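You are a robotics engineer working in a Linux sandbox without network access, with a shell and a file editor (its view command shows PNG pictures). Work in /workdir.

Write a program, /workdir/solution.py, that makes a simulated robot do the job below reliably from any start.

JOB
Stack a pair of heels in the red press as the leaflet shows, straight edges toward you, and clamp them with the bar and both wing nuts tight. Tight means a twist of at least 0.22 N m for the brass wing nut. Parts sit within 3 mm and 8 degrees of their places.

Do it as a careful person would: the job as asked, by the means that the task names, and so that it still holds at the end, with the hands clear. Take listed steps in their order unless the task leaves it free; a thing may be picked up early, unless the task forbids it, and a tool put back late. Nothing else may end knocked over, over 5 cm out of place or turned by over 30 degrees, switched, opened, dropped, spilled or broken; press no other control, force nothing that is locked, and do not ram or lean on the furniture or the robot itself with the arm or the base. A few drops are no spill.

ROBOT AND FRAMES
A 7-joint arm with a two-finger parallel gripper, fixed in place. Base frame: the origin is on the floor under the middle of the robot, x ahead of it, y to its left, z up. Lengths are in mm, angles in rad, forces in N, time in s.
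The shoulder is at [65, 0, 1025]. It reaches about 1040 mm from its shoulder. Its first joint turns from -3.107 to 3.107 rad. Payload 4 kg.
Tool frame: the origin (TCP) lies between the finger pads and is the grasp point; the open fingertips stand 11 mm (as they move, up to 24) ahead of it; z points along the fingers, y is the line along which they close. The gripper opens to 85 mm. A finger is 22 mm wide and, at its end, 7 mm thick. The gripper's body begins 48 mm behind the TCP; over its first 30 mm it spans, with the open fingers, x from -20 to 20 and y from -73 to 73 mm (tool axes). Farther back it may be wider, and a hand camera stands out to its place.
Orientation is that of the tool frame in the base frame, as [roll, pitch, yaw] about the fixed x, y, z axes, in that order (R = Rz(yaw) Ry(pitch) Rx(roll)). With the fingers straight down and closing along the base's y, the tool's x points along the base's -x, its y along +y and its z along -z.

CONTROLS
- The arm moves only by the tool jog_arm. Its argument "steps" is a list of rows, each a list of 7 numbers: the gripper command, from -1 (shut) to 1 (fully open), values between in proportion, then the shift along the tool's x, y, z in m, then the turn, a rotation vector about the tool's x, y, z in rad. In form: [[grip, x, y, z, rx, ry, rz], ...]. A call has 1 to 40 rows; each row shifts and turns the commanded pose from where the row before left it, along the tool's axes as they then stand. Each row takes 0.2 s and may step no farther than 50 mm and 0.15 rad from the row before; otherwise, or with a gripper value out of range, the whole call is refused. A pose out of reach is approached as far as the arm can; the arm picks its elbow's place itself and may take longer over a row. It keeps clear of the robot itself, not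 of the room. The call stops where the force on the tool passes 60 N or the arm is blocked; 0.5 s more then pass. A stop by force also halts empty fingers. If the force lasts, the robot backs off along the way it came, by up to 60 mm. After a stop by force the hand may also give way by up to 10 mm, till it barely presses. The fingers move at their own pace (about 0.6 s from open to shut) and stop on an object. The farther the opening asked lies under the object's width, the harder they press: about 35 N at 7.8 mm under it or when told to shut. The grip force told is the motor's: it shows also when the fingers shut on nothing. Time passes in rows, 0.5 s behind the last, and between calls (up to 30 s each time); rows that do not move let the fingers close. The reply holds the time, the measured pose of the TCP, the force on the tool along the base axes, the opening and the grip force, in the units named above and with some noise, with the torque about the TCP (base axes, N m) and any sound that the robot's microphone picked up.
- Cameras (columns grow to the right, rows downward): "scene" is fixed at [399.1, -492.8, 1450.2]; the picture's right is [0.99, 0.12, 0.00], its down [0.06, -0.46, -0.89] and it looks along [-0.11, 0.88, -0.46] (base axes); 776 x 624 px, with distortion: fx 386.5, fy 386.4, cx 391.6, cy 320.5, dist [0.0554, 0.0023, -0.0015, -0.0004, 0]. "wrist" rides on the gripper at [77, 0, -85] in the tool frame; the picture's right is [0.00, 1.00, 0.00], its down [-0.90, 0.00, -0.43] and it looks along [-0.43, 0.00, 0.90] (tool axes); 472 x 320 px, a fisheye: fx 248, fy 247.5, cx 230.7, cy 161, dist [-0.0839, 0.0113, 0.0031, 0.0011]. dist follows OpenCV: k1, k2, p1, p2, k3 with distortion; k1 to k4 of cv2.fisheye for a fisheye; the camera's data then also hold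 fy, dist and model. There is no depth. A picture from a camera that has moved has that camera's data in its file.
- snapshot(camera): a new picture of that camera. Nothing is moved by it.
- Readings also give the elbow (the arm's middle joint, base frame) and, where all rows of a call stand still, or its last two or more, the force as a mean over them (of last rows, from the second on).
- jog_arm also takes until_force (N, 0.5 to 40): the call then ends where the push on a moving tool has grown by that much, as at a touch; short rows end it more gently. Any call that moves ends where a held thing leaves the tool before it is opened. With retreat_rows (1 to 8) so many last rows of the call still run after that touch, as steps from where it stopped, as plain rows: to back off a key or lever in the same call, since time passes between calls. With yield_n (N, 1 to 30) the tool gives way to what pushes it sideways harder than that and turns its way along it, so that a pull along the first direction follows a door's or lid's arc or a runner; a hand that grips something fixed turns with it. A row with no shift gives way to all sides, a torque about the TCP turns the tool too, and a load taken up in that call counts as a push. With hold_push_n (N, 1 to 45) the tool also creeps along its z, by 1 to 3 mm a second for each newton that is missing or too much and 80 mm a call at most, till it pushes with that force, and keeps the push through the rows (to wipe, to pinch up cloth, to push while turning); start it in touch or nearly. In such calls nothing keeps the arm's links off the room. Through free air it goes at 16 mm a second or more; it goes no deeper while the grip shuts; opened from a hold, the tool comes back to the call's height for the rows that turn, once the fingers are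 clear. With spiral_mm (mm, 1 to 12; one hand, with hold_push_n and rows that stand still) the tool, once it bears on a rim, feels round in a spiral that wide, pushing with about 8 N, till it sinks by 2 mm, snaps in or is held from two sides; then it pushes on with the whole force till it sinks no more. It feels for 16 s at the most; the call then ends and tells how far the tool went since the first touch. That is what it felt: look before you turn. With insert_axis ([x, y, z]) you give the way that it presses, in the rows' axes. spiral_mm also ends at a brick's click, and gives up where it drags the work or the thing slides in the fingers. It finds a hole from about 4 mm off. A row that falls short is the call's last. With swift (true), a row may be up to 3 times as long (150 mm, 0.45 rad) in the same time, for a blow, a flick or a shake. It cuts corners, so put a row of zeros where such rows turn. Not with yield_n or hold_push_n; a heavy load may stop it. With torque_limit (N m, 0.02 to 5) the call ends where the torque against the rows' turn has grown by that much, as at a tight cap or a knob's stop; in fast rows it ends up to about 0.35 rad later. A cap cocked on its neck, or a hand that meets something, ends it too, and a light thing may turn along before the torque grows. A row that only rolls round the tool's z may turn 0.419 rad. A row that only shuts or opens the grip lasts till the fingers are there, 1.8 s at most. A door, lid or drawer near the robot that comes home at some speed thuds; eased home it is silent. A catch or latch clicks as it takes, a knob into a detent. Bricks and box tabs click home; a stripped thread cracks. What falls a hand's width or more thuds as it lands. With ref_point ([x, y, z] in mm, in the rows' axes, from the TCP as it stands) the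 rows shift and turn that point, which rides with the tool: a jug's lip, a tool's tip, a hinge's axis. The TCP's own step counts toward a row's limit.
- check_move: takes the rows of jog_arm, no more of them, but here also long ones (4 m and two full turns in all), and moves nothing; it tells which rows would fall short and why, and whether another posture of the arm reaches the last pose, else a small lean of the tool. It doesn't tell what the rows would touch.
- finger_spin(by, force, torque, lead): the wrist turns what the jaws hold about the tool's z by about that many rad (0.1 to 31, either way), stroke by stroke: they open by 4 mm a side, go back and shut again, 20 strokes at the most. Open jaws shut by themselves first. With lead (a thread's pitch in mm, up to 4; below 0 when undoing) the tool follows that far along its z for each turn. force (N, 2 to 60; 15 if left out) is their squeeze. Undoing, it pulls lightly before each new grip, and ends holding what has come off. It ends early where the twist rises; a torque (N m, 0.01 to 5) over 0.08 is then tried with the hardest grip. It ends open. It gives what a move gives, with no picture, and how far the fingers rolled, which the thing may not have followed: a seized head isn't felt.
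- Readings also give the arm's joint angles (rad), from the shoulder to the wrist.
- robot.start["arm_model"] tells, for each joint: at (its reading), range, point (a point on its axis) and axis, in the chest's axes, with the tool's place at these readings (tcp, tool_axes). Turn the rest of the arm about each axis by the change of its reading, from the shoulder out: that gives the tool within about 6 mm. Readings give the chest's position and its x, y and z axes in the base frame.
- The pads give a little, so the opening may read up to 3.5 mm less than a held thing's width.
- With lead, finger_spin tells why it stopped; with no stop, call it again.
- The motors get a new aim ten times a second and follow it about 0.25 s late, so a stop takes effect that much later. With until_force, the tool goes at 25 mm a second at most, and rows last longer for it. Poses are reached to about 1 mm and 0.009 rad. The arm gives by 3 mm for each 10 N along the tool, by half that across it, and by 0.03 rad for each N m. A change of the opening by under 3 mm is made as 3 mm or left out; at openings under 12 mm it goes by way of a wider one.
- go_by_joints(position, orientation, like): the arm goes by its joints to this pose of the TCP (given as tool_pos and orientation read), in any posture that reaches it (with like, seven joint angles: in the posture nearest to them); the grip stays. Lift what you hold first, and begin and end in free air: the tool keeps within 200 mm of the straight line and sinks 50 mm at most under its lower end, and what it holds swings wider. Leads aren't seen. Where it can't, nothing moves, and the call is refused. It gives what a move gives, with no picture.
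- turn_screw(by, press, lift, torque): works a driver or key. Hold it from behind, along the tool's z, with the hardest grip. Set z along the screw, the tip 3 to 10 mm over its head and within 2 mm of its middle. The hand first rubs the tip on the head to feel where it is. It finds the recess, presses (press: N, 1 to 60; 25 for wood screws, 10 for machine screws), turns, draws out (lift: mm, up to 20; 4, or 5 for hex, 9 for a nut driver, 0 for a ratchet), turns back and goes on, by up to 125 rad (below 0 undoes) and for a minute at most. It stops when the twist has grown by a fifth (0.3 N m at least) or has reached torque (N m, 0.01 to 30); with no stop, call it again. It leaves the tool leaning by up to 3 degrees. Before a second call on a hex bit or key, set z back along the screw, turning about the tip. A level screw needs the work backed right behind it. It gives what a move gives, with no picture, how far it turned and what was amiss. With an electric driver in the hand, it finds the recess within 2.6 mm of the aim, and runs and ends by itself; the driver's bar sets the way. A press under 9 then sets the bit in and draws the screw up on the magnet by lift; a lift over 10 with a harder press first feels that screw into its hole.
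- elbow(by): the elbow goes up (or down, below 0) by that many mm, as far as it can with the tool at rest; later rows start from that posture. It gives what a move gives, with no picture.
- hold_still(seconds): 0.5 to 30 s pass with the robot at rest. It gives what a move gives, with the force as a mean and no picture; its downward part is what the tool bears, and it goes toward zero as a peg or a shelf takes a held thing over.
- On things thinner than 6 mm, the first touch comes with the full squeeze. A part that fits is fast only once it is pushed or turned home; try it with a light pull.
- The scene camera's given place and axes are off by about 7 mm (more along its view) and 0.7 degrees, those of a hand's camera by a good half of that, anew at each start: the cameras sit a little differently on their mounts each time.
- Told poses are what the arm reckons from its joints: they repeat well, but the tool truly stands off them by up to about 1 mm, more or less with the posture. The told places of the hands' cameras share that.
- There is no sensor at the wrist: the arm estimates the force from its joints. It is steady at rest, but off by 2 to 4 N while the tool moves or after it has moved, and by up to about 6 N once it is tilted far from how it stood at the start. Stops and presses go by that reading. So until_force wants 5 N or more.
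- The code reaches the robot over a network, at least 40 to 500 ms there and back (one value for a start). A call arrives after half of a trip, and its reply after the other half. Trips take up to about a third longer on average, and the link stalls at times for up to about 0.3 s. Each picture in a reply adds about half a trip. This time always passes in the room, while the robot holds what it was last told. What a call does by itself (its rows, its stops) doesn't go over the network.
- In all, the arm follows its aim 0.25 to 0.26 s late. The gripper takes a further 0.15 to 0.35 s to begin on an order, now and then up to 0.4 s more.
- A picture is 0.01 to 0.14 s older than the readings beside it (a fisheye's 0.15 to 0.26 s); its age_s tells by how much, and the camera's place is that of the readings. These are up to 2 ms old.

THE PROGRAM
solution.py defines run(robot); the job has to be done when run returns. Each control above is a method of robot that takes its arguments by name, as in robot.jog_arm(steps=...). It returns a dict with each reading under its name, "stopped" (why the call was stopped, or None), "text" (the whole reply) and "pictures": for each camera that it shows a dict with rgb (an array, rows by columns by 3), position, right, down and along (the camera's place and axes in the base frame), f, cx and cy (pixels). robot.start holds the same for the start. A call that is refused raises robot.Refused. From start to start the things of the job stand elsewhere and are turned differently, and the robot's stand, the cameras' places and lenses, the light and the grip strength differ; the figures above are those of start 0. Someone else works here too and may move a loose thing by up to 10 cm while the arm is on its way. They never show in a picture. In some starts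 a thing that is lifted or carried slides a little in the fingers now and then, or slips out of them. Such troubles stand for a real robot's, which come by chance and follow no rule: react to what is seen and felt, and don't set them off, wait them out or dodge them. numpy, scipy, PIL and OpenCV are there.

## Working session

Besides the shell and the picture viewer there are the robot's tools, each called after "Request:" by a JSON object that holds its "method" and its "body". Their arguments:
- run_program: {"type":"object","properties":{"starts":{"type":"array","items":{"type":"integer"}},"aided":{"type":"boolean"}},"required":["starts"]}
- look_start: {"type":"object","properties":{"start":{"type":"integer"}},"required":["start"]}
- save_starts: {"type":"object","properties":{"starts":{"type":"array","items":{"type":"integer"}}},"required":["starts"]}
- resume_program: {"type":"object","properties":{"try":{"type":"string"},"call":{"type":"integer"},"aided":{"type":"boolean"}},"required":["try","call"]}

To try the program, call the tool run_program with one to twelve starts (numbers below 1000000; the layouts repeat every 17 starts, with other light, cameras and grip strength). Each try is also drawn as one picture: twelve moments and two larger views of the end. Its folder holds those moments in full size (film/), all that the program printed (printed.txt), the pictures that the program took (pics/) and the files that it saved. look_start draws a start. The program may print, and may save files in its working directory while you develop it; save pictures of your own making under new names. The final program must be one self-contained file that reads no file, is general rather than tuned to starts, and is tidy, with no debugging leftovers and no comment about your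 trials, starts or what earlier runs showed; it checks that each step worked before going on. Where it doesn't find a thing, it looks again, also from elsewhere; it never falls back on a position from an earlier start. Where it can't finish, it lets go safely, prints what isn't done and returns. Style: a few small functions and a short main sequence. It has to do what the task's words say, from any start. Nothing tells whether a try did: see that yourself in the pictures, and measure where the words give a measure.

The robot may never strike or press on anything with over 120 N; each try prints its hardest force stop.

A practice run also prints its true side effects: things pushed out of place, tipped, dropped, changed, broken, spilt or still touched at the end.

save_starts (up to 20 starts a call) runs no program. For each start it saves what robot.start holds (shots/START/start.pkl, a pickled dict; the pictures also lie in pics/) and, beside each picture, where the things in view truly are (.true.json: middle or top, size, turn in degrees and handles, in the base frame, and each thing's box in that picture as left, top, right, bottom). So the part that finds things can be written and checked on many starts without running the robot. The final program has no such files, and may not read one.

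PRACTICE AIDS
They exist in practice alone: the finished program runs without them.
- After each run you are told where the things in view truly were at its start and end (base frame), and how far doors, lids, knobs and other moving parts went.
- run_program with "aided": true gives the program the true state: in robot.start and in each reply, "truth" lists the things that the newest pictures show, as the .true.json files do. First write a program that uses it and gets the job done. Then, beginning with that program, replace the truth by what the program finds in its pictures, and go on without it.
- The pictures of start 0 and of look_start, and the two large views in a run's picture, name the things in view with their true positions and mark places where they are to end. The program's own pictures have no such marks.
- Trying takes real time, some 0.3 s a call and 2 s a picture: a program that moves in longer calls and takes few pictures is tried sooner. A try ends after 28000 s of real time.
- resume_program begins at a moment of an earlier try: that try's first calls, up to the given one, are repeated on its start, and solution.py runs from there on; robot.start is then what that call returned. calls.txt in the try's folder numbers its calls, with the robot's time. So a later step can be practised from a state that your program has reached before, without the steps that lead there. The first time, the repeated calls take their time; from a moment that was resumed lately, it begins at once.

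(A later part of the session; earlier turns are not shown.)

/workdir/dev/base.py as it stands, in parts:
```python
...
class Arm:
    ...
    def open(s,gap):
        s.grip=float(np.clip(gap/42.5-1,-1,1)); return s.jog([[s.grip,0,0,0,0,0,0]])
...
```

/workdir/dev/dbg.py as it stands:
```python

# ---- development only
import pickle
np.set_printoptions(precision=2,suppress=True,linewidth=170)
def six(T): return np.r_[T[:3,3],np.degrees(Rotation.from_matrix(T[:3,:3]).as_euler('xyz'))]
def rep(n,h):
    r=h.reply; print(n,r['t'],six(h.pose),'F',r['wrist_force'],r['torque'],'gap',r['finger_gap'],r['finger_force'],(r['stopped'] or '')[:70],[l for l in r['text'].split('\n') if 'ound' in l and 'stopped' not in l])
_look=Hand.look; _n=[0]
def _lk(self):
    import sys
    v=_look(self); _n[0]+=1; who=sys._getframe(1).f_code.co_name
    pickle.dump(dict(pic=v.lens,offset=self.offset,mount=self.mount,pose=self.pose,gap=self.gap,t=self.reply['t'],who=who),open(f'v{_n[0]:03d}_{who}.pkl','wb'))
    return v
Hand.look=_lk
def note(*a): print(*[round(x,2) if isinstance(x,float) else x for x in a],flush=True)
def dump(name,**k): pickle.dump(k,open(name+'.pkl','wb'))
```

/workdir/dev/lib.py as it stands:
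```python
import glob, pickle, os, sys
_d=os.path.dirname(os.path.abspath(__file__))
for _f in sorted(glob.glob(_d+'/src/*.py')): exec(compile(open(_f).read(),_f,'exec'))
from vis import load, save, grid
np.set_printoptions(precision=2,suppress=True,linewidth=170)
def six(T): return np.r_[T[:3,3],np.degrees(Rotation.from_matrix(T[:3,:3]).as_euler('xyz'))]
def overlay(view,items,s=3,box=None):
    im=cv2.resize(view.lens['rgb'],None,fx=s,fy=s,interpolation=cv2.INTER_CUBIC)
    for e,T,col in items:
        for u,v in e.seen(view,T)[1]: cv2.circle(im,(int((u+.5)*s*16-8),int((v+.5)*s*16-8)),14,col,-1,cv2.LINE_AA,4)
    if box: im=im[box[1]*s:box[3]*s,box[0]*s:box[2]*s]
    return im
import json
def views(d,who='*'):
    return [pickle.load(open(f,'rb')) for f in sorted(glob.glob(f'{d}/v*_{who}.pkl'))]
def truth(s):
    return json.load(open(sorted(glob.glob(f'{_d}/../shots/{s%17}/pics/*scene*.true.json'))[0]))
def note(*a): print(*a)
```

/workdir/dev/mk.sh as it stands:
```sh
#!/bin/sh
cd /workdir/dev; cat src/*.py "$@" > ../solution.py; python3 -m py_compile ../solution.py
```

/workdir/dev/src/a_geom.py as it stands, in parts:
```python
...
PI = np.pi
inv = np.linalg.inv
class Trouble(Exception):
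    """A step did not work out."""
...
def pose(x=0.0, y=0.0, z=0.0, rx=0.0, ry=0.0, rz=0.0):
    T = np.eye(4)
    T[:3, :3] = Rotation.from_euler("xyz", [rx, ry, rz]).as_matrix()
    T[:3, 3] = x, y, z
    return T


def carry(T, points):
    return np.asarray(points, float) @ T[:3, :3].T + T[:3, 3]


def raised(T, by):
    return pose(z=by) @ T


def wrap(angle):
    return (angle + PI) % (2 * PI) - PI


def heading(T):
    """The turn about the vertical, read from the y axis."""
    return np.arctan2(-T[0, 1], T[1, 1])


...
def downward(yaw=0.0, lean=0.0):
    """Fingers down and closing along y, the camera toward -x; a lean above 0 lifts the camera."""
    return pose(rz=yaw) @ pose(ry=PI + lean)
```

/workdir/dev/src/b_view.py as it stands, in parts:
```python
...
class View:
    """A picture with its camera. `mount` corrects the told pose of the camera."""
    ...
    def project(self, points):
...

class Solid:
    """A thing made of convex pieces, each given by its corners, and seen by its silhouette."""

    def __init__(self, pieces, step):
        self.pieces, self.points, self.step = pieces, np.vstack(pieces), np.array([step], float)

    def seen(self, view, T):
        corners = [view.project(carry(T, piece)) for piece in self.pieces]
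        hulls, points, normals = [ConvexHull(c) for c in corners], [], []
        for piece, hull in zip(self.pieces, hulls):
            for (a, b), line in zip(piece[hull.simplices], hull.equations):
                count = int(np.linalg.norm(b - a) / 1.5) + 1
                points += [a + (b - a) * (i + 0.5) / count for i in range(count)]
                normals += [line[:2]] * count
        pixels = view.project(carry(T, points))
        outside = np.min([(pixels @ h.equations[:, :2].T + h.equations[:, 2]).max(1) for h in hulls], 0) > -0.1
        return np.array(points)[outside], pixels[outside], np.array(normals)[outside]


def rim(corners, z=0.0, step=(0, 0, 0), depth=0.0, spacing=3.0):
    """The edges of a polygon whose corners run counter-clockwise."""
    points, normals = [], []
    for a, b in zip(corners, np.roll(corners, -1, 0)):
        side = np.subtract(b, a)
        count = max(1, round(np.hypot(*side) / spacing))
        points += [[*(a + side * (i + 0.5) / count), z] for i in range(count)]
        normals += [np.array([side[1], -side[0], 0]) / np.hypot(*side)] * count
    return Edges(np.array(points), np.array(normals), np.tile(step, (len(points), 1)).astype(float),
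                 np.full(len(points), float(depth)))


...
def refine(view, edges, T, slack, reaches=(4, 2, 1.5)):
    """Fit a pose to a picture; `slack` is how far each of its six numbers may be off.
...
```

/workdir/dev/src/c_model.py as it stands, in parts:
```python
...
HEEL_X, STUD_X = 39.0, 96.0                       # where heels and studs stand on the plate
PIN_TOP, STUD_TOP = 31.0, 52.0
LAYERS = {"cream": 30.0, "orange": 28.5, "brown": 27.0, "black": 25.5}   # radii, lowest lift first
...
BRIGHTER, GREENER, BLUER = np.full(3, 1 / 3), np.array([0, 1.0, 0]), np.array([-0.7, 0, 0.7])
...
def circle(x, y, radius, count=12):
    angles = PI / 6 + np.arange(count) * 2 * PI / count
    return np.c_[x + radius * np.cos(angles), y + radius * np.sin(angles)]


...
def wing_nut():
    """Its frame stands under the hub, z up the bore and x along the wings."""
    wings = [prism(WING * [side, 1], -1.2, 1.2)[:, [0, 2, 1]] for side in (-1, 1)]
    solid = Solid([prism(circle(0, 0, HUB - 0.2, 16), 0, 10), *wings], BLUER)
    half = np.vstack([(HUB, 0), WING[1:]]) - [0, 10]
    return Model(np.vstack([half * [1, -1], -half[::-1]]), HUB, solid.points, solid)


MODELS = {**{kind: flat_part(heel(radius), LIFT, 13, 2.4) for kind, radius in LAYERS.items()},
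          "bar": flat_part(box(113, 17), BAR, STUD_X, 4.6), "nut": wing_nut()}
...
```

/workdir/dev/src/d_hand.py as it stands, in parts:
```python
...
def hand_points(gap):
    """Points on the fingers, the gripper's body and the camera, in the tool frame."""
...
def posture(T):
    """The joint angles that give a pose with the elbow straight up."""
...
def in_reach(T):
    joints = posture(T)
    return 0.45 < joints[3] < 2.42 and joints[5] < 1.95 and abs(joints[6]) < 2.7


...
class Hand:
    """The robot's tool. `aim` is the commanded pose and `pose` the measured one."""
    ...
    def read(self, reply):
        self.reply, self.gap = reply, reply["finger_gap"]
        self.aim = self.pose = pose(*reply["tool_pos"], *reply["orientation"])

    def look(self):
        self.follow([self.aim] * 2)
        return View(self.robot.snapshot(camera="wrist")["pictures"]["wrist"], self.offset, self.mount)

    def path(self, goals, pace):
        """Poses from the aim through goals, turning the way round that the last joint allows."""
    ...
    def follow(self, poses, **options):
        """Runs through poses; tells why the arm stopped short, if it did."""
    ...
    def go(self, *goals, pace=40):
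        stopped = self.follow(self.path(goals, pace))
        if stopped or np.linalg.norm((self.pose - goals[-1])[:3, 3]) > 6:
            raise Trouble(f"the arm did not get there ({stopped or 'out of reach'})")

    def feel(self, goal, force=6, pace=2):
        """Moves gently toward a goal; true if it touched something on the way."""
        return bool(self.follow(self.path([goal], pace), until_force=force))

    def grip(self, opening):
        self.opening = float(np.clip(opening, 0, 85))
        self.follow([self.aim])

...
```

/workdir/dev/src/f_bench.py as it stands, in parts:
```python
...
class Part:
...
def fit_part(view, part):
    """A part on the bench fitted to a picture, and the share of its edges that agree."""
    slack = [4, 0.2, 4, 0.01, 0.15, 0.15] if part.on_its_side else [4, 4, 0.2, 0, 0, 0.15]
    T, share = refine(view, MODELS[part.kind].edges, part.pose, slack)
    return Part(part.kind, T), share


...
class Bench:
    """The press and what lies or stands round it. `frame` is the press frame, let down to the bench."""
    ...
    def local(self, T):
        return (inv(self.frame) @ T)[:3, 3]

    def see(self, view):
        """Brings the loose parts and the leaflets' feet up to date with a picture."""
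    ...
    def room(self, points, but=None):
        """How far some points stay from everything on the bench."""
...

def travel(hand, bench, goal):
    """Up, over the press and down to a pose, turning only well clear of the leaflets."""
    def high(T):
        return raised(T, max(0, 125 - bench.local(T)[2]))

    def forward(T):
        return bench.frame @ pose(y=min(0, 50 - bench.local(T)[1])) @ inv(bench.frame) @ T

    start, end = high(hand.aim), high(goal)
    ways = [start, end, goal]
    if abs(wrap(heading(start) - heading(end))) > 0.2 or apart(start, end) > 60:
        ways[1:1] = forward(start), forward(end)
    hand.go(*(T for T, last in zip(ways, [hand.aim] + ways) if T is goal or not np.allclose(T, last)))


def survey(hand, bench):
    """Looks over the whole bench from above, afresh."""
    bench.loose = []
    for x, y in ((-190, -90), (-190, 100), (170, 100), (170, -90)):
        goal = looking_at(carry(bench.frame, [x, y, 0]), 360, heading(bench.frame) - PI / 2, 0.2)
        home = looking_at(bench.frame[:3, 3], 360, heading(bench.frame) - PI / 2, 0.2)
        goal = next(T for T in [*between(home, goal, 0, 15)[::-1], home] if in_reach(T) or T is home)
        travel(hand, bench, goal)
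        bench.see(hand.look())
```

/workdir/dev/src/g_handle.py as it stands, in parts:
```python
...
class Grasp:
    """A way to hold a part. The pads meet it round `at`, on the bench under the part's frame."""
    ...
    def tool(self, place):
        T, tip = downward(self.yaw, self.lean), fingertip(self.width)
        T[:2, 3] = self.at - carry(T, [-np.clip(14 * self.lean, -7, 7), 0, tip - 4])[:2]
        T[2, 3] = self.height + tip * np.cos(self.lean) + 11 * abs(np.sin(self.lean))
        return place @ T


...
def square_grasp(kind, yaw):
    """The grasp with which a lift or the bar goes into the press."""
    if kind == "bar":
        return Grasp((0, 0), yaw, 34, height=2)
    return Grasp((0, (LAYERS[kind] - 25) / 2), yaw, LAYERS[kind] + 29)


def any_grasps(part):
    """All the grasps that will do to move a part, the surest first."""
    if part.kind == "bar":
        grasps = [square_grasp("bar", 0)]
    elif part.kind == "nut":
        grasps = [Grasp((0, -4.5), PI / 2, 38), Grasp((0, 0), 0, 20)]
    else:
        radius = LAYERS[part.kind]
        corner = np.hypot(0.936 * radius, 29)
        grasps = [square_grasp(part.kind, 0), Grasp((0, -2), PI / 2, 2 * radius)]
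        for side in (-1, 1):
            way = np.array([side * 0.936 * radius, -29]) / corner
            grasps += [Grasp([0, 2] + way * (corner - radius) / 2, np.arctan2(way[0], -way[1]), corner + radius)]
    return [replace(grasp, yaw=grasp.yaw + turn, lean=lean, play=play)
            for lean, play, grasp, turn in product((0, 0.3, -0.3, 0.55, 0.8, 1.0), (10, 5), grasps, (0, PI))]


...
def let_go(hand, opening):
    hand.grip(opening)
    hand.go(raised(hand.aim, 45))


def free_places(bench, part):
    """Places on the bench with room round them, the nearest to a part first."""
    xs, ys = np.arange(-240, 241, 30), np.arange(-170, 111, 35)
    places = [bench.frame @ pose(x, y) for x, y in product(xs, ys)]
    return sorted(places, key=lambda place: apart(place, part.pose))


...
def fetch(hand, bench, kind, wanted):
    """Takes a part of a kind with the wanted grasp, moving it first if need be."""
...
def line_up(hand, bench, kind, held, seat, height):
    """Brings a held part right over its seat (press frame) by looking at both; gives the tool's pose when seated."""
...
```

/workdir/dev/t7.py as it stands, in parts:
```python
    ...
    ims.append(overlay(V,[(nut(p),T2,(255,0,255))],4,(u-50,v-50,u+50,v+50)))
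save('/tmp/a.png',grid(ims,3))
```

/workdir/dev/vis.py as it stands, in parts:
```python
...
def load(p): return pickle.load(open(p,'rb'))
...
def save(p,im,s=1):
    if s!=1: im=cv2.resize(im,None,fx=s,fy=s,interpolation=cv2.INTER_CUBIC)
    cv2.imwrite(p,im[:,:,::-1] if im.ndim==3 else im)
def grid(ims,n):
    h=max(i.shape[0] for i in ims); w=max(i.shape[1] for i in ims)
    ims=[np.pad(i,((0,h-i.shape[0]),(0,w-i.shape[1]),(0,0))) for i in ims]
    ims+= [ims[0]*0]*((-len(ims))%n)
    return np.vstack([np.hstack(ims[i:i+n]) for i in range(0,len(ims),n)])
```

```bash
cd /workdir/runs/009_start0 && cut -c1-190 printed.txt | head -60
```

```text
[433.57 440.66 752.25   0.     0.   -45.  ] [-1.26  4.05  3.08 -0.25  0.11 -0.05]
still [-0.02 -0.    0.02  0.    0.   -0.01]
[('black', [-361.0, -19.0]), ('nut', [-363.0, 49.0]), ('cream', [265.0, 93.0]), ('black', [64.0, 107.0]), ('cream', [-169.0, 66.0]), ('orange', [-245.0, -79.0]), ('orange', [226.0, -16.0]), 
[1000.   177.5  177.5  177.5 1000.  1000.  1000.   217.5  195.   187.5  187.5  187.5  187.5  187.5  187.5  187.5  187.5  185.   185.   185.   185.   185.   185.  1000.
 1000.  1000.  1000. ]
unwound [0.852, 0.34, -0.024, 1.717, 0.009, 0.883, -0.017]
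touch True -0.51
gap 58.7 59.0 [ 0.02 -0.44  0.47 -0.32 -0.11 -0.14]
line_up 0.89 0.91 press [ 0.2  -0.04 -0.3  -0.    0.   -0.03] slip [ 0.62  0.65 -0.02  0.03 -0.29  0.16] off [ 1.57  0.45 35.91  0.03 -0.35  0.32]
line_up 0.85 0.92 press [ 0.13 -0.15 -0.44 -0.01  0.   -0.06] slip [-0.01 -0.22 -0.   -0.08 -0.09  0.02] off [ 0.71  0.22 35.55 -0.1  -0.1   0.08]
line_up 0.89 0.95 press [ 0.14 -0.13 -0.52 -0.01  0.01 -0.04] slip [-0.04  0.01  0.03  0.07 -0.04 -0.07] off [ 0.67  0.21 35.65 -0.02 -0.14  0.  ]
line_up 0.87 0.95 press [ 0.13 -0.14 -0.56 -0.01  0.01 -0.06] slip [-0.03 -0.02 -0.03 -0.1   0.09  0.01] off [ 0.64  0.19 35.66 -0.12 -0.06  0.02]
cream -1 down True [ 0.65  0.2   0.16 -0.12 -0.06  0.02] [1.4, 0.0, 2.7] 101.9 [0.775, 0.956, -0.302, 1.306, 0.307, 0.92, 1.213]
shift cream Grasp(at=(0, -2), yaw=4.71238898038469, width=60.0, lean=0.3, height=1.0, play=10) [265.15  93.02   0.  ] [240.  75.   0.] -0.0
touch True -0.49
gap 60.1 60.0 [ 0.24  0.54 -0.07 -0.05  0.29  0.26]
touch True -0.4
gap 58.7 59.0 [-0.13 -0.2   0.17  0.02 -0.11 -0.2 ]
line_up 0.94 0.91 press [-0.22 -0.09 -0.33 -0.    0.   -0.01] slip [-0.51  0.33 -0.07 -0.09  0.43  0.28] off [-0.04  0.67 36.54 -0.32  0.71  0.17]
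cream 1 down True [-0.32  0.28  0.14 -0.2   0.71  0.17] [1.7, -1.0, 3.2] 155.1 [0.998, 0.941, 0.389, 1.342, -0.398, 0.937, -1.3]
touch True -0.46
gap 57.8 57.5 [ 0.65 -0.02  1.21  0.03  0.   -0.09]
line_up 0.91 0.92 press [ 0.09  0.01 -0.34 -0.   -0.   -0.04] slip [ 0.6   0.62 -0.27  0.04  0.04 -0.04] off [ 0.03 -0.09 25.53  0.17 -0.08  0.13]
orange -1 down True [ 0.53  0.83 -0.27  0.17 -0.08  0.13] [0.4, 0.0, 2.2] 185.9 [0.771, 0.948, -0.321, 1.299, 0.325, 0.942, 1.203]
touch True -0.23
gap 57.8 57.5 [-1.02 -0.85  0.21 -0.02 -0.06  0.17]
line_up 0.93 0.92 press [-0.26 -0.23 -0.52 -0.    0.   -0.  ] slip [ 0.04  0.31 -0.3   0.16 -0.28 -0.36] off [ 1.    1.91 27.82  0.1  -0.12 -0.39]
line_up 0.92 0.88 press [-0.09  0.05 -0.58 -0.    0.   -0.02] slip [ 0.06 -0.08 -0.19 -0.16  0.13 -0.28] off [ 0.26  1.23 27.59 -0.06  0.01 -0.14]
line_up 0.93 0.91 press [-0.12  0.05 -0.62 -0.   -0.   -0.02] slip [-0.05  0.01 -0.03 -0.07  0.08  0.18] off [ 0.24  1.23 27.59 -0.14  0.1   0.04]
line_up 0.93 0.91 press [-0.1   0.08 -0.63 -0.   -0.   -0.04] slip [-0.06 -0.01 -0.14 -0.07  0.17 -0.14] off [ 0.17  1.19 27.46 -0.2   0.26 -0.08]
orange 1 down True [ 0.24  0.28 -0.14 -0.2   0.26 -0.08] [0.0, -0.3, 3.2] 224.3 [0.993, 0.925, 0.374, 1.34, -0.37, 0.946, -1.318]
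touch True -0.42
gap 56.1 56.0 [ 0.04  0.42  0.14 -0.09 -0.11 -0.27]
line_up 0.94 0.95 press [ 0.25 -0.2  -0.48 -0.    0.   -0.06] slip [ 1.12  0.55 -0.51 -0.05  0.39 -0.09] off [ 0.82  1.19 20.18  0.07  0.33  0.1 ]
line_up 0.93 0.89 press [ 0.24  0.12 -0.61 -0.01  0.   -0.05] slip [ 0.21  0.13 -0.03  0.07 -0.3   0.03] off [-0.38  0.99 19.97  0.15  0.03  0.11]
line_up 0.94 0.92 press [ 0.22  0.15 -0.65 -0.01  0.01 -0.04] slip [ 0.03 -0.02 -0.03  0.03  0.1   0.16] off [-0.32  0.96 19.97  0.18  0.12  0.25]
line_up 0.93 0.92 press [ 0.21  0.13 -0.66 -0.02  0.01 -0.04] slip [-0.03  0.05 -0.01  0.14 -0.12 -0.14] off [-0.34  1.01 19.97  0.32 -0.    0.12]
brown -1 down True [-0.26  0.81 -0.13  0.32 -0.    0.12] [0.6, 0.4, 3.3] 258.3 [0.752, 0.941, -0.363, 1.297, 0.361, 0.967, 1.18]
TROUBLE there is no room to take the brown part this way
unwound [0.864, 0.337, -0.009, 1.721, 0.002, 0.88, -0.003]
shift brown Grasp(at=(0, 1.0), yaw=0, width=56.0, lean=0, height=1.0, play=10) [ 186.07 -105.66    0.  ] [ 180. -100.    0.] 0.52
touch True -0.32
gap 56.1 56.0 [ 0.35 -0.62  0.54 -0.21 -0.11 -0.2 ]
touch True -0.36
gap 55.4 56.0 [-0.12 -0.13 -0.26  0.09  0.    0.08]
line_up 0.96 0.89 press [-0.11 -0.05 -0.58 -0.    0.01  0.  ] slip [ 0.28  0.47 -0.5   0.14 -0.11 -0.12] off [ 0.35  0.73 19.94  0.14 -0.   -0.36]
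line_up 0.98 0.88 press [-0.12 -0.02 -0.7  -0.    0.01 -0.02] slip [-0.07  0.01 -0.04  0.11  0.33 -0.16] off [ 0.29  0.73 19.92  0.24  0.32 -0.49]
line_up 0.92 0.92 press [-0.17 -0.04 -0.45 -0.   -0.   -0.03] slip [-0.57 -0.04  0.17  0.23  0.27  0.07] off [-0.15 -0.03 19.94  0.18  0.2   0.1 ]
brown 1 down True [-0.11  0.13 -0.06  0.24  0.49  0.1 ] [0.1, -0.7, 3.5] 329.5 [0.993, 0.909, 0.37, 1.342, -0.356, 0.958, -1.33]
shift black Grasp(at=(0, 0.25), yaw=3.141592653589793, width=54.5, lean=0, height=1.0, play=10) [ 64.18 106.71   0.  ] [ 60. 110.   0.] 1.05
touch True -0.45
gap 52.1 54.5 [0.33 0.68 0.17 0.21 0.29 0.16]
touch True -0.71
gap 52.1 54.5 [-0.24  0.16 -0.53 -0.09  0.   -0.28]
line_up 0.98 0.59 press [ 0.22 -0.01 -0.44 -0.    0.   -0.06] slip [ 0.36  0.35 -0.2  -0.35  0.12 -0.15] off [ 0.19  0.01 12.5  -0.35  0.35 -0.03]
black -1 down True [ 0.54 -0.06 -0.1  -0.35  0.35 -0.03] [0.2, -0.1, 2.6] 388.7 [0.719, 0.934, -0.417, 1.295, 0.396, 0.991, 1.161]
touch True -0.28
gap 52.1 54.5 [ 0.35 -0.34  0.07 -0.09  0.11  0.07]
line_up 0.99 0.65 press [-0.03 -0.04 -0.35 -0.    0.    0.03] slip [-0.1   0.25 -0.5  -0.38 -1.04 -0.29] off [-0.15 -1.45 12.26 -0.2  -1.33 -0.75]
line_up 0.97 0.59 press [-0.27 -0.24 -0.55 -0.    0.    0.02] slip [-0.42 -0.19 -0.21  0.09  0.72  0.39] off [-0.62 -1.37 12.15  0.06  0.54  0.17]
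```

View /workdir/runs/009_start0/film.png

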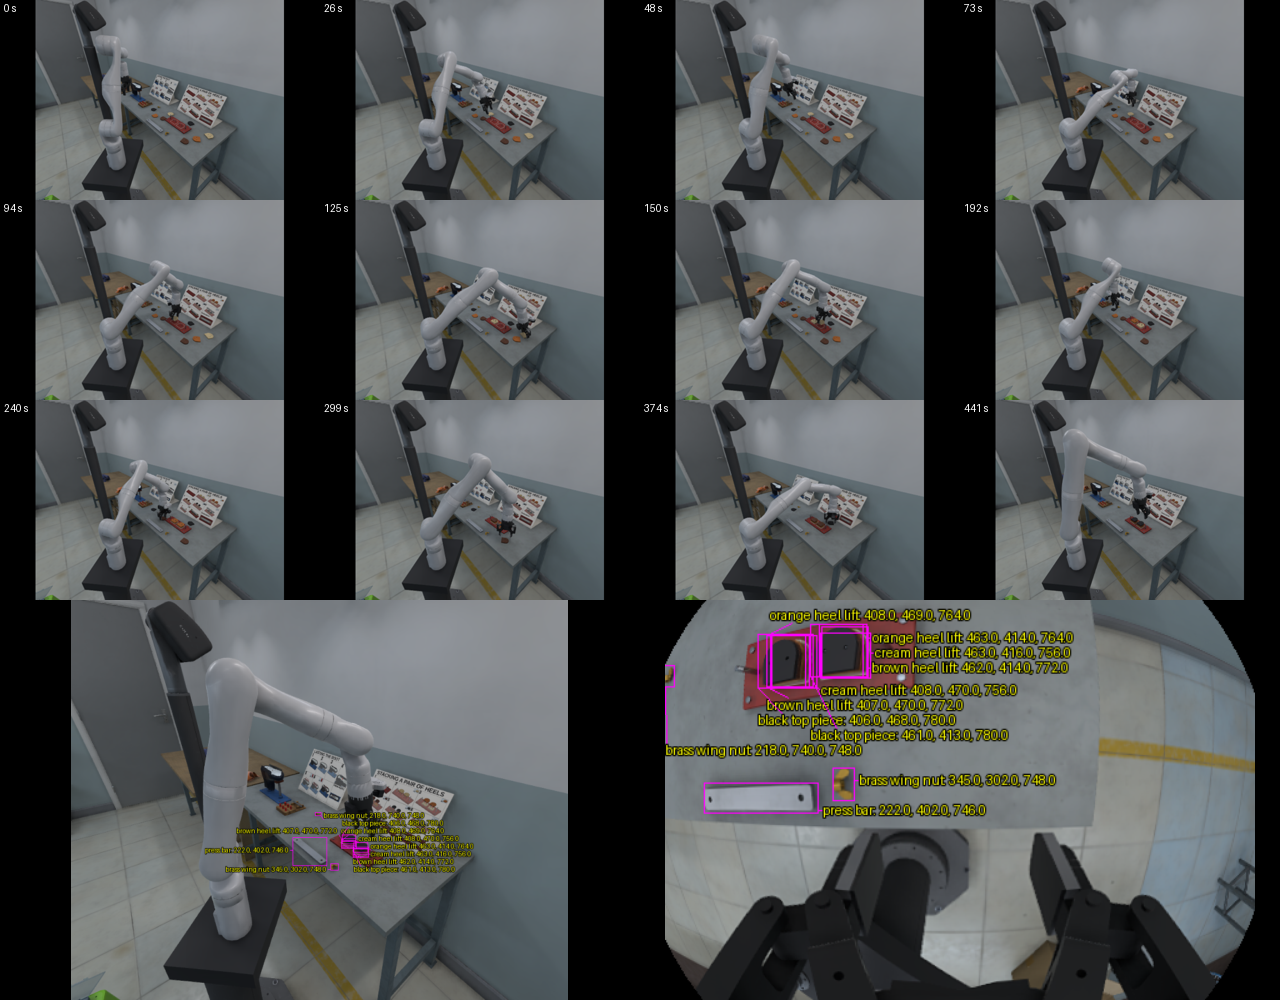

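```bash
cd /workdir/dev && tail -3 ../runs/009_start0/calls.txt | cut -c1-200; python3 - <<'EOF'
s=open('src/f_bench.py').read()
a=s.index("def travel("); b=s.index("def survey(")
s=s[:a]+'''def travel(hand, bench, goal):
    """Up, across and down to a pose, turning only with the fingers down and well clear of the leaflets."""
    def high(T):
        return raised(T, max(0, 125 - bench.local(T)[2]))

    def turning_place(T):
        x, y, z = bench.local(T)
        places = [pose(*carry(bench.frame, [x * s, min(y, 50) * s, z])) @ downward(heading(T))
                  for s in (1, 0.8, 0.6, 0.4, 0.2)]
        return next(filter(in_reach, places), places[-1])

    start, end = high(hand.aim), high(goal)
    ways = [start, end, goal]
    if abs(wrap(heading(start) - heading(end))) > 0.2:
        ways[1:1] = turning_place(start), turning_place(end)
    hand.go(*(T for T, last in zip(ways, [hand.aim] + ways) if T is goal or not np.allclose(T, last)))


'''+s[b:]
open('src/f_bench.py','w').write(s)
s=open('dbg.py').read()
s+='''def ncalls():
    return _calls[0]
_calls=[0]
def counted(robot):
    class R:
        def __getattr__(self,k):
            f=getattr(robot,k)
            if k in('start','Refused'): return f
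            def g(*a,**kw):
                _calls[0]+=1
                return f(*a,**kw)
            return g
    return R()
def keep(name,hand,bench):
    note('KEEP',name,ncalls(),hand.reply['t'])
    dump('state_'+name,mount=hand.mount,offset=hand.offset,opening=hand.opening,aim=hand.aim,press=bench.press,foot=bench.leaflet_foot,
         loose=[(p.kind,p.pose) for p in bench.loose],placed=[(p.kind,p.pose) for p in bench.placed],calls=ncalls())
def restore(robot,path):
    d=pickle.load(open('/workdir/runs/'+path+'.pkl','rb'))
    hand=Hand.__new__(Hand); hand.robot=counted(robot); hand.read(robot.start); _calls[0]=d.get('calls',0)
    hand.mount,hand.offset,hand.opening=d['mount'],d['offset'],d['opening']
    if 'aim' in d: hand.aim=d['aim']
    bench=Bench(d['press']); bench.leaflet_foot=d['foot']
    bench.loose=[Part(*p) for p in d['loose']]; bench.placed=[Part(*p) for p in d['placed']]
    return hand,bench
'''
open('dbg.py','w').write(s)
from lib import *
vs=views('../runs/009_start0','survey'); v=vs[-1]
press=pose(433.57,440.66,752.25,rz=-PI/4); b=Bench(press)
for w in vs[-4:]: b.see(View(w['pic'],w['offset'],w['mount']))
print([(p.kind,b.local(p.pose)) for p in b.loose])
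pickle.dump(dict(mount=v['mount'],offset=v['offset'],opening=v['gap'],press=press,foot=b.leaflet_foot,loose=[(p.kind,p.pose) for p in b.loose],calls=288,
  placed=[(k,press@pose(s*HEEL_X,0,8*i)) for i,k in enumerate(LAYERS) for s in(-1,1)]),open('../runs/009_start0/state_end.pkl','wb'))
EOF
cat > src/h_nuts.py <<'EOF'


# ---------------------------------------------------------------- the wing nuts

ROLL_UP = 1.2       # the hand's lean when it sets a nut on its foot
SIDE_PINCH = Grasp((0, -7.5), PI / 2, 38, lean=-0.2)
TOP_PINCH = Grasp((0, 0), PI / 2, 38, height=6)


def stand_up(hand, bench):
    """Takes a lying nut by its wing tips, tips the hand over and sets the nut on its foot."""
    held = fetch(hand, bench, "nut", SIDE_PINCH)
    nut = Part("nut", hand.pose @ held)
    for place, yaw in product(free_places(bench, Part("nut", bench.frame @ pose(y=-140))), (0, PI)):
        T = downward(heading(bench.frame) + yaw, ROLL_UP)
        T[:3, 3] = place[:3, 3] - carry(T @ held, [0, 0, 0]) + [0, 0, 1.5]
        if (all(in_reach(raised(T, up)) for up in (0, 110)) and abs(posture(T)[4]) < 1.8
                and bench.room(carry(T, hand_points(60))) > 20):
            break
    else:
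        raise Trouble("there is no room to stand a nut up")
    note("stand", bench.local(place), yaw, posture(T), six(T @ held))
    over = raised(T, 125 - bench.local(T)[2])
    level = pose(*over[:3, 3]) @ downward(heading(T))
    travel(hand, bench, level)
    hand.go(over, raised(T, 12)); rep('over', hand)
    seen, share = refine(hand.look(), MODELS["nut"].edges, hand.pose @ held, [1, 2, 2, 0.1, 0.05, 0.05])
    note('in hand', share, six(inv(hand.pose @ held) @ seen))
    hand.feel(raised(T, -8), force=5); rep('down', hand); note(six(inv(place) @ hand.pose @ held), hand.reply['joint angles'])
    hand.look()
    hand.grip(56)
    hand.look()
    hand.go(over, level)
    return Part("nut", pose(*place[:3, 3], rz=heading(T) + PI / 2))
EOF
cat > e8.py <<'EOF'

def run(robot):
    hand,bench=restore(robot,'009_start0/state_end'); press=bench.press
    seat=pose(0,0,32); kind='bar'
    held=fetch(hand,bench,kind,square_grasp(kind,0))
    travel(hand,bench,raised(press@seat,STUD_TOP+5-32)@inv(held)); rep('hover',hand)
    p,held=line_up(hand,bench,kind,held,seat,STUD_TOP+5)
    t=hand.feel(raised(hand.aim,-31),force=10)
    off=inv(p@seat)@hand.pose@held
    note(kind,'down',t,six(off)); rep('bar',hand); hand.look()
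    if off[2,3]>3: return
    let_go(hand,hand.gap+14); bench.placed.append(Part(kind,press@seat)); keep('bar',hand,bench)
    nut=stand_up(hand,bench)
    hand.opening=50
    travel(hand,bench,raised(TOP_PINCH.tool(nut.pose@pose(rz=PI)),60))
    seen,share=fit_part(hand.look(),nut); note(six(inv(nut.pose)@seen.pose),share)
    bench.loose.append(seen); keep('up',hand,bench)
EOF
./mk.sh dbg.py e8.py
```

```text
286 439.8 s jog_arm
287 440.9 s jog_arm
288 441.0 s snapshot
[('nut', array([-363.02,   49.08,    8.5 ])), ('bar', array([-122.12, -176.69,   -0.03])), ('nut', array([  24.42, -160.87,    8.49]))]
```

Request:
{"method": "resume_program", "body": {"try": "009_start0", "call": 288}}

```text
start 0: the program ran to its end; ended at 512 s after 52 calls; force stops 0; side effects: none; picture: runs/010_start0/film.png
truly, at the start (base frame, mm): cream heel lift middle [359.0, 610.0, 744.0], turned 32.0 degrees; cream heel lift middle [689.0, 320.0, 744.0], turned -67.0 degrees; orange heel lift middle [581.0, 270.0, 744.0], turned 87.0 degrees; orange heel lift middle [206.0, 557.0, 744.0], turned -143.0 degrees; brown heel lift middle [290.0, 518.0, 744.0], turned 142.0 degrees; brown heel lift middle [491.0, 234.0, 744.0], turned -126.0 degrees; black top piece middle [554.0, 471.0, 744.0], turned 30.0 degrees; black top piece middle [165.0, 683.0, 744.0], turned 61.0 degrees; press bar middle [222.0, 402.0, 746.0], turned 135.0 degrees; brass wing nut middle [218.0, 740.0, 748.0], turned 147.0 degrees; brass wing nut middle [345.0, 302.0, 748.0], turned 51.0 degrees; red lasting pin middle [32.0, 736.0, 764.0], turned -45.0 degrees; red lasting pin middle [9.0, 759.0, 764.0], turned -45.0 degrees; red lasting pin middle [56.0, 761.0, 764.0],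 turned -45.0 degrees; red lasting pin middle [-14.0, 781.0, 764.0], turned -45.0 degrees; red lasting pin middle [34.0, 783.0, 764.0], turned -45.0 degrees
truly, at the end (base frame, mm): cream heel lift middle [408.0, 470.0, 756.0], turned -45.0 degrees; cream heel lift middle [463.0, 416.0, 756.0], turned -45.0 degrees; orange heel lift middle [408.0, 469.0, 764.0], turned -45.0 degrees; orange heel lift middle [463.0, 414.0, 764.0], turned -45.0 degrees; brown heel lift middle [406.0, 470.0, 772.0], turned -45.0 degrees; brown heel lift middle [462.0, 414.0, 772.0], turned -44.0 degrees; black top piece middle [406.0, 468.0, 780.0], turned -45.0 degrees; black top piece middle [461.0, 413.0, 780.0], turned -45.0 degrees; press bar middle [434.0, 440.0, 790.0], turned 135.0 degrees; brass wing nut middle [218.0, 740.0, 748.0], turned 147.0 degrees; brass wing nut middle [295.0, 388.0, 750.0], turned 45.0 degrees; heel leaflet middle [644.0, 628.0, 873.0], turned -46.0 degrees
touch True -0.51
gap 34.0 34 [-0.7  -0.22  0.33 -0.09  0.29  0.17]
hover 458.8 [434.6  439.1  835.4  179.51  -0.52 134.93] F [0.1, 0.1, -0.3] [-0.15, -0.06, 0.08] gap 34.0 35.0  []
line_up 1.0 0.87 press [-0.08  0.04 -0.54 -0.   -0.01 -0.01] slip [ 1.15  0.41 -0.11 -0.09 -0.13 -0.12] off [ 2.11 -0.53 25.44  0.2   0.17 -0.01]
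line_up 1.0 0.87 press [ 0.33  0.07 -0.81 -0.   -0.01 -0.01] slip [ 0.39 -0.17 -0.37 -0.08  0.09  0.  ] off [ 0.74 -0.67 24.74  0.12  0.26  0.  ]
line_up 1.0 0.84 press [ 0.32  0.06 -0.84 -0.   -0.   -0.01] slip [ 0.03 -0.02 -0.11 -0.04 -0.01 -0.02] off [ 0.78 -0.68 24.66  0.08  0.25 -0.02]
line_up 1.0 0.9 press [ 0.34  0.06 -0.89 -0.   -0.   -0.02] slip [-0.    0.02 -0.01  0.05 -0.04  0.01] off [ 0.75 -0.65 24.7   0.13  0.21  0.01]
bar down True [ 0.78 -0.23 -0.1   0.13  0.15 -0.16]
bar 471.3 [433.4  440.   809.2  179.62  -0.52 134.76] F [0.8, 0.6, 1.1] [-0.37, 0.05, 0.05] gap 34.0 34.8 stopped in row 16: the force on the tool changed by as much as was ask []
KEEP bar 316 474.8
touch True -0.58
gap 38.0 38 [-0.14 -0.06 -0.09 -0.08 -0.06  0.07]
stand [ -60. -135.    0.] 3.14 [ 1.54  1.34  0.    1.14  0.76  1.68 -2.67] [295.68 387.63 741.75   9.81   0.21  44.09]
over 498.1 [285.9  398.3  774.6  179.39 -68.7  -44.52] F [2.3, 2.7, 3.9] [-0.17, 0.34, -0.32] gap 38.0 34.9  []
in hand 0.9 [ 0.05 -0.66 -0.96  2.27  0.19  0.91]
down 501.8 [285.4  397.7  762.9  179.79 -68.7  -44.98] F [1.6, 2.4, 5.2] [-0.22, 0.3, -0.31] gap 38.0 35.1 stopped in row 9: the force on the tool changed by as much as was aske []
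[-0.28 -0.22  1.57  9.86  0.28 88.92] [1.808, 1.4, 0.599, 1.161, 0.278, 1.491, -2.344]
[ 0.09 -0.4  -0.02  0.    0.    0.43] 0.68
KEEP up 340 511.3
```

```bash
cd /workdir/dev && ls ../runs/010_start0 && tail -2 ../runs/010_start0/calls.txt && cat > sheet.py <<'EOF'
from lib import *
d=sys.argv[1]; fs=[]
for a in sys.argv[2:]: fs+=sorted(glob.glob(f'../runs/{d}/v{a}*.pkl'))
ims=[]
for f in fs:
    im=cv2.resize(load(f)['pic']['rgb'],None,fx=1.5,fy=1.5,interpolation=cv2.INTER_CUBIC)
    cv2.putText(im,os.path.basename(f)[:-4],(5,20),0,.6,(255,255,0),2); ims.append(im)
save('/tmp/a.png',grid(ims,2))
EOF
python3 sheet.py 010_start0 006 007 010 011 012 013
```

```text
calls.txt
film
film.png
pics
printed.txt
solution.py
state_bar.pkl
state_up.pkl
v001_close_in.pkl
v002_close_in.pkl
v003_line_up.pkl
v004_line_up.pkl
v005_line_up.pkl
v006_line_up.pkl
v007_run.pkl
v008_close_in.pkl
v009_close_in.pkl
v010_stand_up.pkl
v011_stand_up.pkl
v012_stand_up.pkl
v013_run.pkl
339 511.3 s jog_arm
340 511.5 s snapshot
```

View /tmp/a.png

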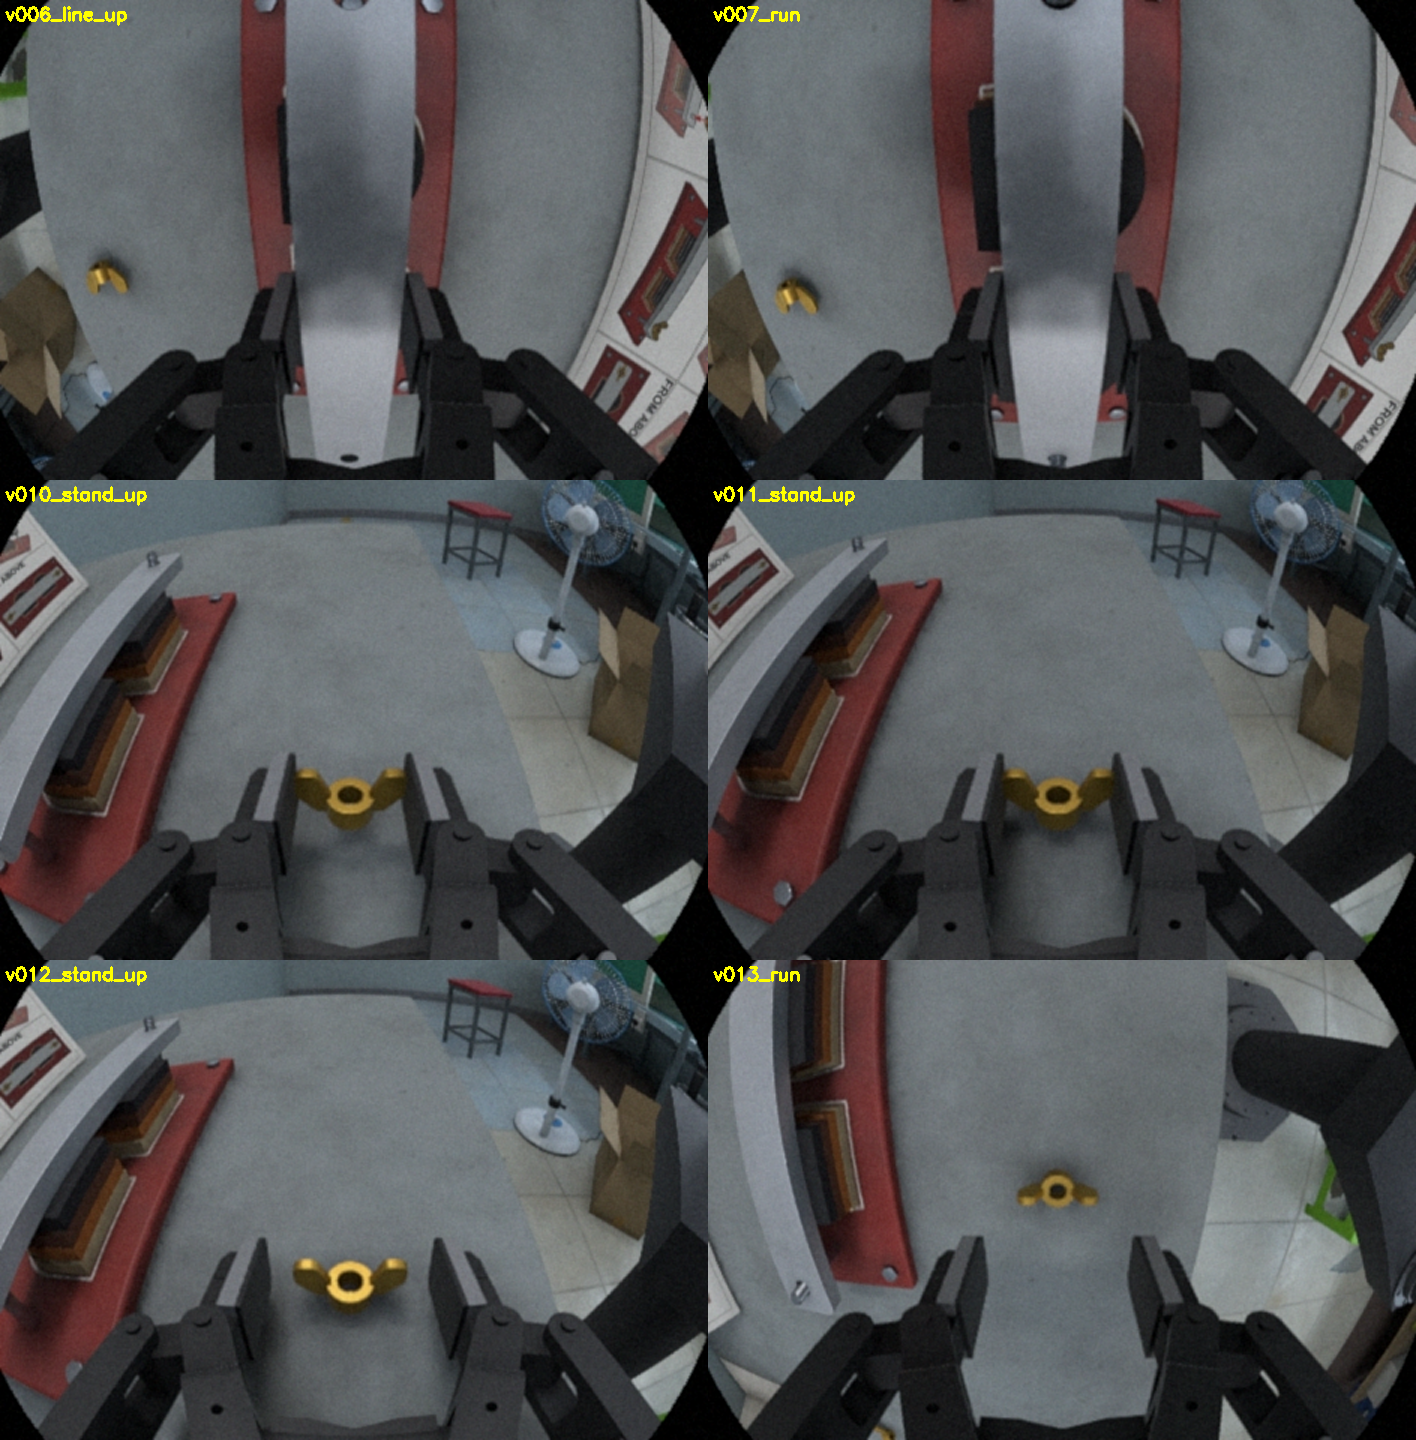

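```bash
cd /workdir/dev && python3 - <<'EOF'
s=open('src/b_view.py').read()
a=s.index("class Solid:"); b=s.index("def rim(")
s=s[:a]+'''class Solid:
    """A thing of one colour made of convex pieces, seen by its silhouette and by the rim of its bore."""

    def __init__(self, pieces, bore, step):
        self.pieces, self.bore = pieces, bore
        self.points, self.step = np.vstack(pieces), np.array([step], float)

    def seen(self, view, T):
        hulls = [ConvexHull(view.project(carry(T, piece))) for piece in self.pieces]
        points, normals = [], []
        for piece, hull in zip(self.pieces, hulls):
            for (a, b), line in zip(piece[hull.simplices], hull.equations):
                count = int(np.linalg.norm(b - a) / 1.5) + 1
                points += [a + (b - a) * (i + 0.5) / count for i in range(count)]
                normals += [line[:2]] * count
        pixels = view.project(carry(T, points))
        outside = np.min([(pixels @ h.equations[:, :2].T + h.equations[:, 2]).max(1) for h in hulls], 0) > -0.1
        outline = np.array(points)[outside], pixels[outside], np.array(normals)[outside]
        eye = (inv(T) @ view.pose)[:3, 3]
        if eye[2] < np.hypot(*eye[:2]):
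            return outline
        points, pixels, normals = self.bore.seen(view, T)
        return [np.vstack(pair) for pair in zip(outline, (points, pixels, -normals))]


'''+s[b:]
open('src/b_view.py','w').write(s)
s=open('src/c_model.py').read()
s=s.replace("-1.2, 1.2)","-1.6, 1.6)").replace("*wings], BLUER)","*wings], rim(circle(0, 0, 4.2, 16), 10), BLUER)")
open('src/c_model.py','w').write(s)
s=open('src/g_handle.py').read()
s=s.replace("return Grasp((0, 0), yaw, 34, height=2)","return Grasp((-9 * np.cos(yaw), 0), yaw, 34, height=2)")
s=s.replace('grasps = [square_grasp("bar", 0)]','grasps = [Grasp((0, 0), 0, 34, height=2)]')
open('src/g_handle.py','w').write(s)
EOF
cat > t9.py <<'EOF'
from lib import *
st=load('../runs/010_start0/state_up.pkl'); T=[p for k,p in st['loose'] if p[2,2]>.9][0]
ims=[]
for n in ('012_stand_up','013_run'):
    v=load(f'../runs/010_start0/v{n}.pkl'); V=View(v['pic'],v['offset'],v['mount'])
    p,sh=fit_part(V,Part('nut',T)); print(six(p.pose),sh)
    u,w=V.project(carry(T,[0,0,10])).astype(int)
    ims.append(overlay(V,[(MODELS['nut'].edges,p.pose,(255,0,255))],7,(u-50,w-35,u+50,w+35)))
save('/tmp/a.png',grid(ims,2))
EOF
python3 t9.py
cat > e9.py <<'EOF'

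def turn(hand,by,step=0.2,sink=0.0,**o):
    n=int(round(abs(by)/step)); A=hand.aim
    return hand.follow([A@pose(z=sink*by*(i+1)/n/2/PI,rz=by*(i+1)/n) for i in range(n)],**o)
def run(robot):
    hand,bench=restore(robot,'010_start0/state_up'); press=bench.press
    nut=[p for p in bench.loose if not p.on_its_side][0]
    g=replace(TOP_PINCH,yaw=-PI/2)
    hand.go(raised(g.tool(nut.pose),30)); nut.pose=fit_part(hand.look(),nut)[0].pose
    hand.go(g.tool(nut.pose)); hand.grip(0); held=inv(hand.pose)@nut.pose; held[1,3]=0; rep('grip',hand); bench.loose.remove(nut)
    seat=pose(-STUD_X,0,44,rz=PI/2)
    travel(hand,bench,raised(press@seat,STUD_TOP+8-44)@inv(held)); rep('hover',hand)
    p,held=line_up(hand,bench,'nut',held,seat,STUD_TOP+6); keep('hover',hand,bench); note(six(held))
    def st(n):
        r=hand.reply; note(n,six(inv(p@seat)@hand.pose@held),'F',r['wrist_force'],r['torque'],r['finger_gap'],round(r['joint angles'][6],2),(r['stopped'] or '')[:60],[l for l in r['text'].split('\n') if 'ound' in l])
    st('before')
    hand.feel(raised(hand.aim,-16),force=6,pace=1); st('touch'); hand.look()
    for i in range(7):
        turn(hand,0.5,0.25,hold_push_n=6,torque_limit=0.3); st(f'turn{i}')
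    hand.look(); note(hand.reply['text']); keep('started',hand,bench)
    hand.grip(50); st('open'); hand.look()
EOF
./mk.sh dbg.py e9.py
```

```text
[ 295.55  387.51  740.18    0.      0.   -135.06] 0.8571428571428571
[ 295.48  387.88  740.2     0.      0.   -134.79] 0.7637795275590551
```

Request:
{"method": "resume_program", "body": {"try": "010_start0", "call": 340}}

```text
start 0: the program ran to its end; ended at 546 s after 27 calls; force stops 0; side effects: none; picture: runs/011_start0/film.png
truly, at the start (base frame, mm): cream heel lift middle [359.0, 610.0, 744.0], turned 32.0 degrees; cream heel lift middle [689.0, 320.0, 744.0], turned -67.0 degrees; orange heel lift middle [581.0, 270.0, 744.0], turned 87.0 degrees; orange heel lift middle [206.0, 557.0, 744.0], turned -143.0 degrees; brown heel lift middle [290.0, 518.0, 744.0], turned 142.0 degrees; brown heel lift middle [491.0, 234.0, 744.0], turned -126.0 degrees; black top piece middle [554.0, 471.0, 744.0], turned 30.0 degrees; black top piece middle [165.0, 683.0, 744.0], turned 61.0 degrees; press bar middle [222.0, 402.0, 746.0], turned 135.0 degrees; brass wing nut middle [218.0, 740.0, 748.0], turned 147.0 degrees; brass wing nut middle [345.0, 302.0, 748.0], turned 51.0 degrees; red lasting pin middle [32.0, 736.0, 764.0], turned -45.0 degrees; red lasting pin middle [9.0, 759.0, 764.0], turned -45.0 degrees; red lasting pin middle [56.0, 761.0, 764.0], turned -45.0 degrees; red lasting pin middle [-14.0, 781.0, 764.0], turned -45.0 degrees; red lasting pin middle [34.0, 783.0, 764.0], turned -45.0 degrees
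truly, at the end (base frame, mm): cream heel lift middle [408.0, 470.0, 756.0], turned -45.0 degrees; cream heel lift middle [463.0, 416.0, 756.0], turned -45.0 degrees; orange heel lift middle [408.0, 469.0, 764.0], turned -45.0 degrees; orange heel lift middle [463.0, 414.0, 764.0], turned -45.0 degrees; brown heel lift middle [406.0, 470.0, 772.0], turned -45.0 degrees; brown heel lift middle [462.0, 414.0, 772.0], turned -44.0 degrees; black top piece middle [406.0, 468.0, 780.0], turned -45.0 degrees; black top piece middle [461.0, 413.0, 780.0], turned -45.0 degrees; press bar middle [434.0, 440.0, 790.0], turned 135.0 degrees; brass wing nut middle [218.0, 740.0, 748.0], turned 147.0 degrees; brass wing nut middle [365.0, 508.0, 813.0], turned 28.0 degrees; heel leaflet middle [644.0, 628.0, 873.0], turned -46.0 degrees; red lasting pin middle [34.0, 783.0, 764.0], turned -45.0 degrees; steel shank middle [80.0, 829.0, 762.0], turned -45.0 degrees; pin block middle [48.0, 798.0, 750.0], turned -45.0 degrees
grip 516.2 [295.8  387.4  768.6  179.97   0.   -44.69] F [0.6, 0.4, 3.0] [-0.16, 0.1, 0.12] gap 37.6 34.2  []
hover 523.0 [ 365.3   509.5   840.7  -179.98    0.17  135.22] F [0.9, 0.5, 1.9] [-0.24, 0.04, 0.13] gap 37.6 34.9  []
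line_up 0.88 0.76 press [-0.   -0.16 -0.05 -0.    0.   -0.  ] slip [ 0.55 -0.7  -0.59  0.07 -0.44  0.36] off [ 0.75 -0.6  13.28 -0.05 -0.38  0.48]
line_up 0.88 0.71 press [ 0.16 -0.31 -0.19 -0.    0.   -0.04] slip [-0.24 -0.53 -0.48  0.03  0.05 -0.33] off [-0.27 -0.15 13.54  0.33  0.08 -0.44]
KEEP hover 352 527.0
[  -1.95    0.31   29.49 -179.9     0.35   90.07]
before [-0.27 -0.15 13.54  0.33  0.08 -0.44] F [1.2, 0.1, 1.3] [-0.19, 0.08, 0.15] 37.6 1.04  []
touch [-0.06 -0.36  6.94  0.33  0.08 -0.44] F [1.4, -0.1, 3.0] [-0.25, 0.27, 0.1] 38.0 1.03 stopped in row 12: the force on the tool changed by as much  []
turn0 [ -0.59  -0.45   6.85  -0.01  -0.1  -28.86] F [2.4, 0.6, 6.6] [-0.56, 0.26, 0.17] 38.0 0.6  []
turn1 [ -1.05  -0.28   6.55  -0.18  -0.04 -57.62] F [1.8, -0.4, 4.9] [-0.14, 0.07, 0.15] 37.6 0.17  []
turn2 [ -1.36   0.21   6.36  -0.18  -0.27 -86.15] F [2.7, 0.2, 6.2] [-0.32, 0.06, 0.23] 38.0 -0.26  []
turn3 [  -1.16    0.63    6.25   -0.12   -0.39 -115.14] F [3.1, -0.2, 5.4] [0.13, 0.3, -0.02] 38.0 -0.69  []
turn4 [  -1.      1.      6.05    0.11   -0.56 -140.01] F [1.0, 0.7, 1.8] [-0.24, -0.13, 0.22] 38.0 -1.06 stopped in row 2: the torque grew by the amount asked; the c []
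turn5 [  -0.67    1.52    5.85   -0.01   -0.56 -168.43] F [-1.3, -2.1, 6.7] [-0.18, -0.1, 0.2] 38.0 -1.49  []
turn6 [ -0.1    1.65   5.74   0.22  -0.67 162.81] F [0.3, -2.3, 5.9] [-0.26, 0.1, 0.08] 38.0 -1.92  []
t: 542.9
tool_pos: [365.7, 507.9, 831.3]
orientation: [3.136, -0.004, -1.085]
wrist_force: [0.3, -2.5, 6.0]
mean force: [0.34, -2.4, 6.05]
torque: [-0.24, 0.1, 0.09]
finger_gap: 38.0
finger_force: 34.1
joint angles: [1.19, 0.88, 0.33, 1.229, -0.286, 1.084, -1.922]
elbow: [185.9, 299.9, 1290.9]
joints allow a turn about the tool's z of: [1.396, -5.76]
chest position: [-0.1, -0.1, 1024.8]
chest axes: [[1.0, 0.0, 0.0001], [0.0, 1.0, 0.0001], [-0.0001, -0.0001, 1.0]]
KEEP started 364 542.9
open [ -0.19   1.64   5.64   0.22  -0.55 162.81] F [0.9, 0.5, 2.0] [-0.23, 0.13, 0.05] 50.5 -1.92  []
```

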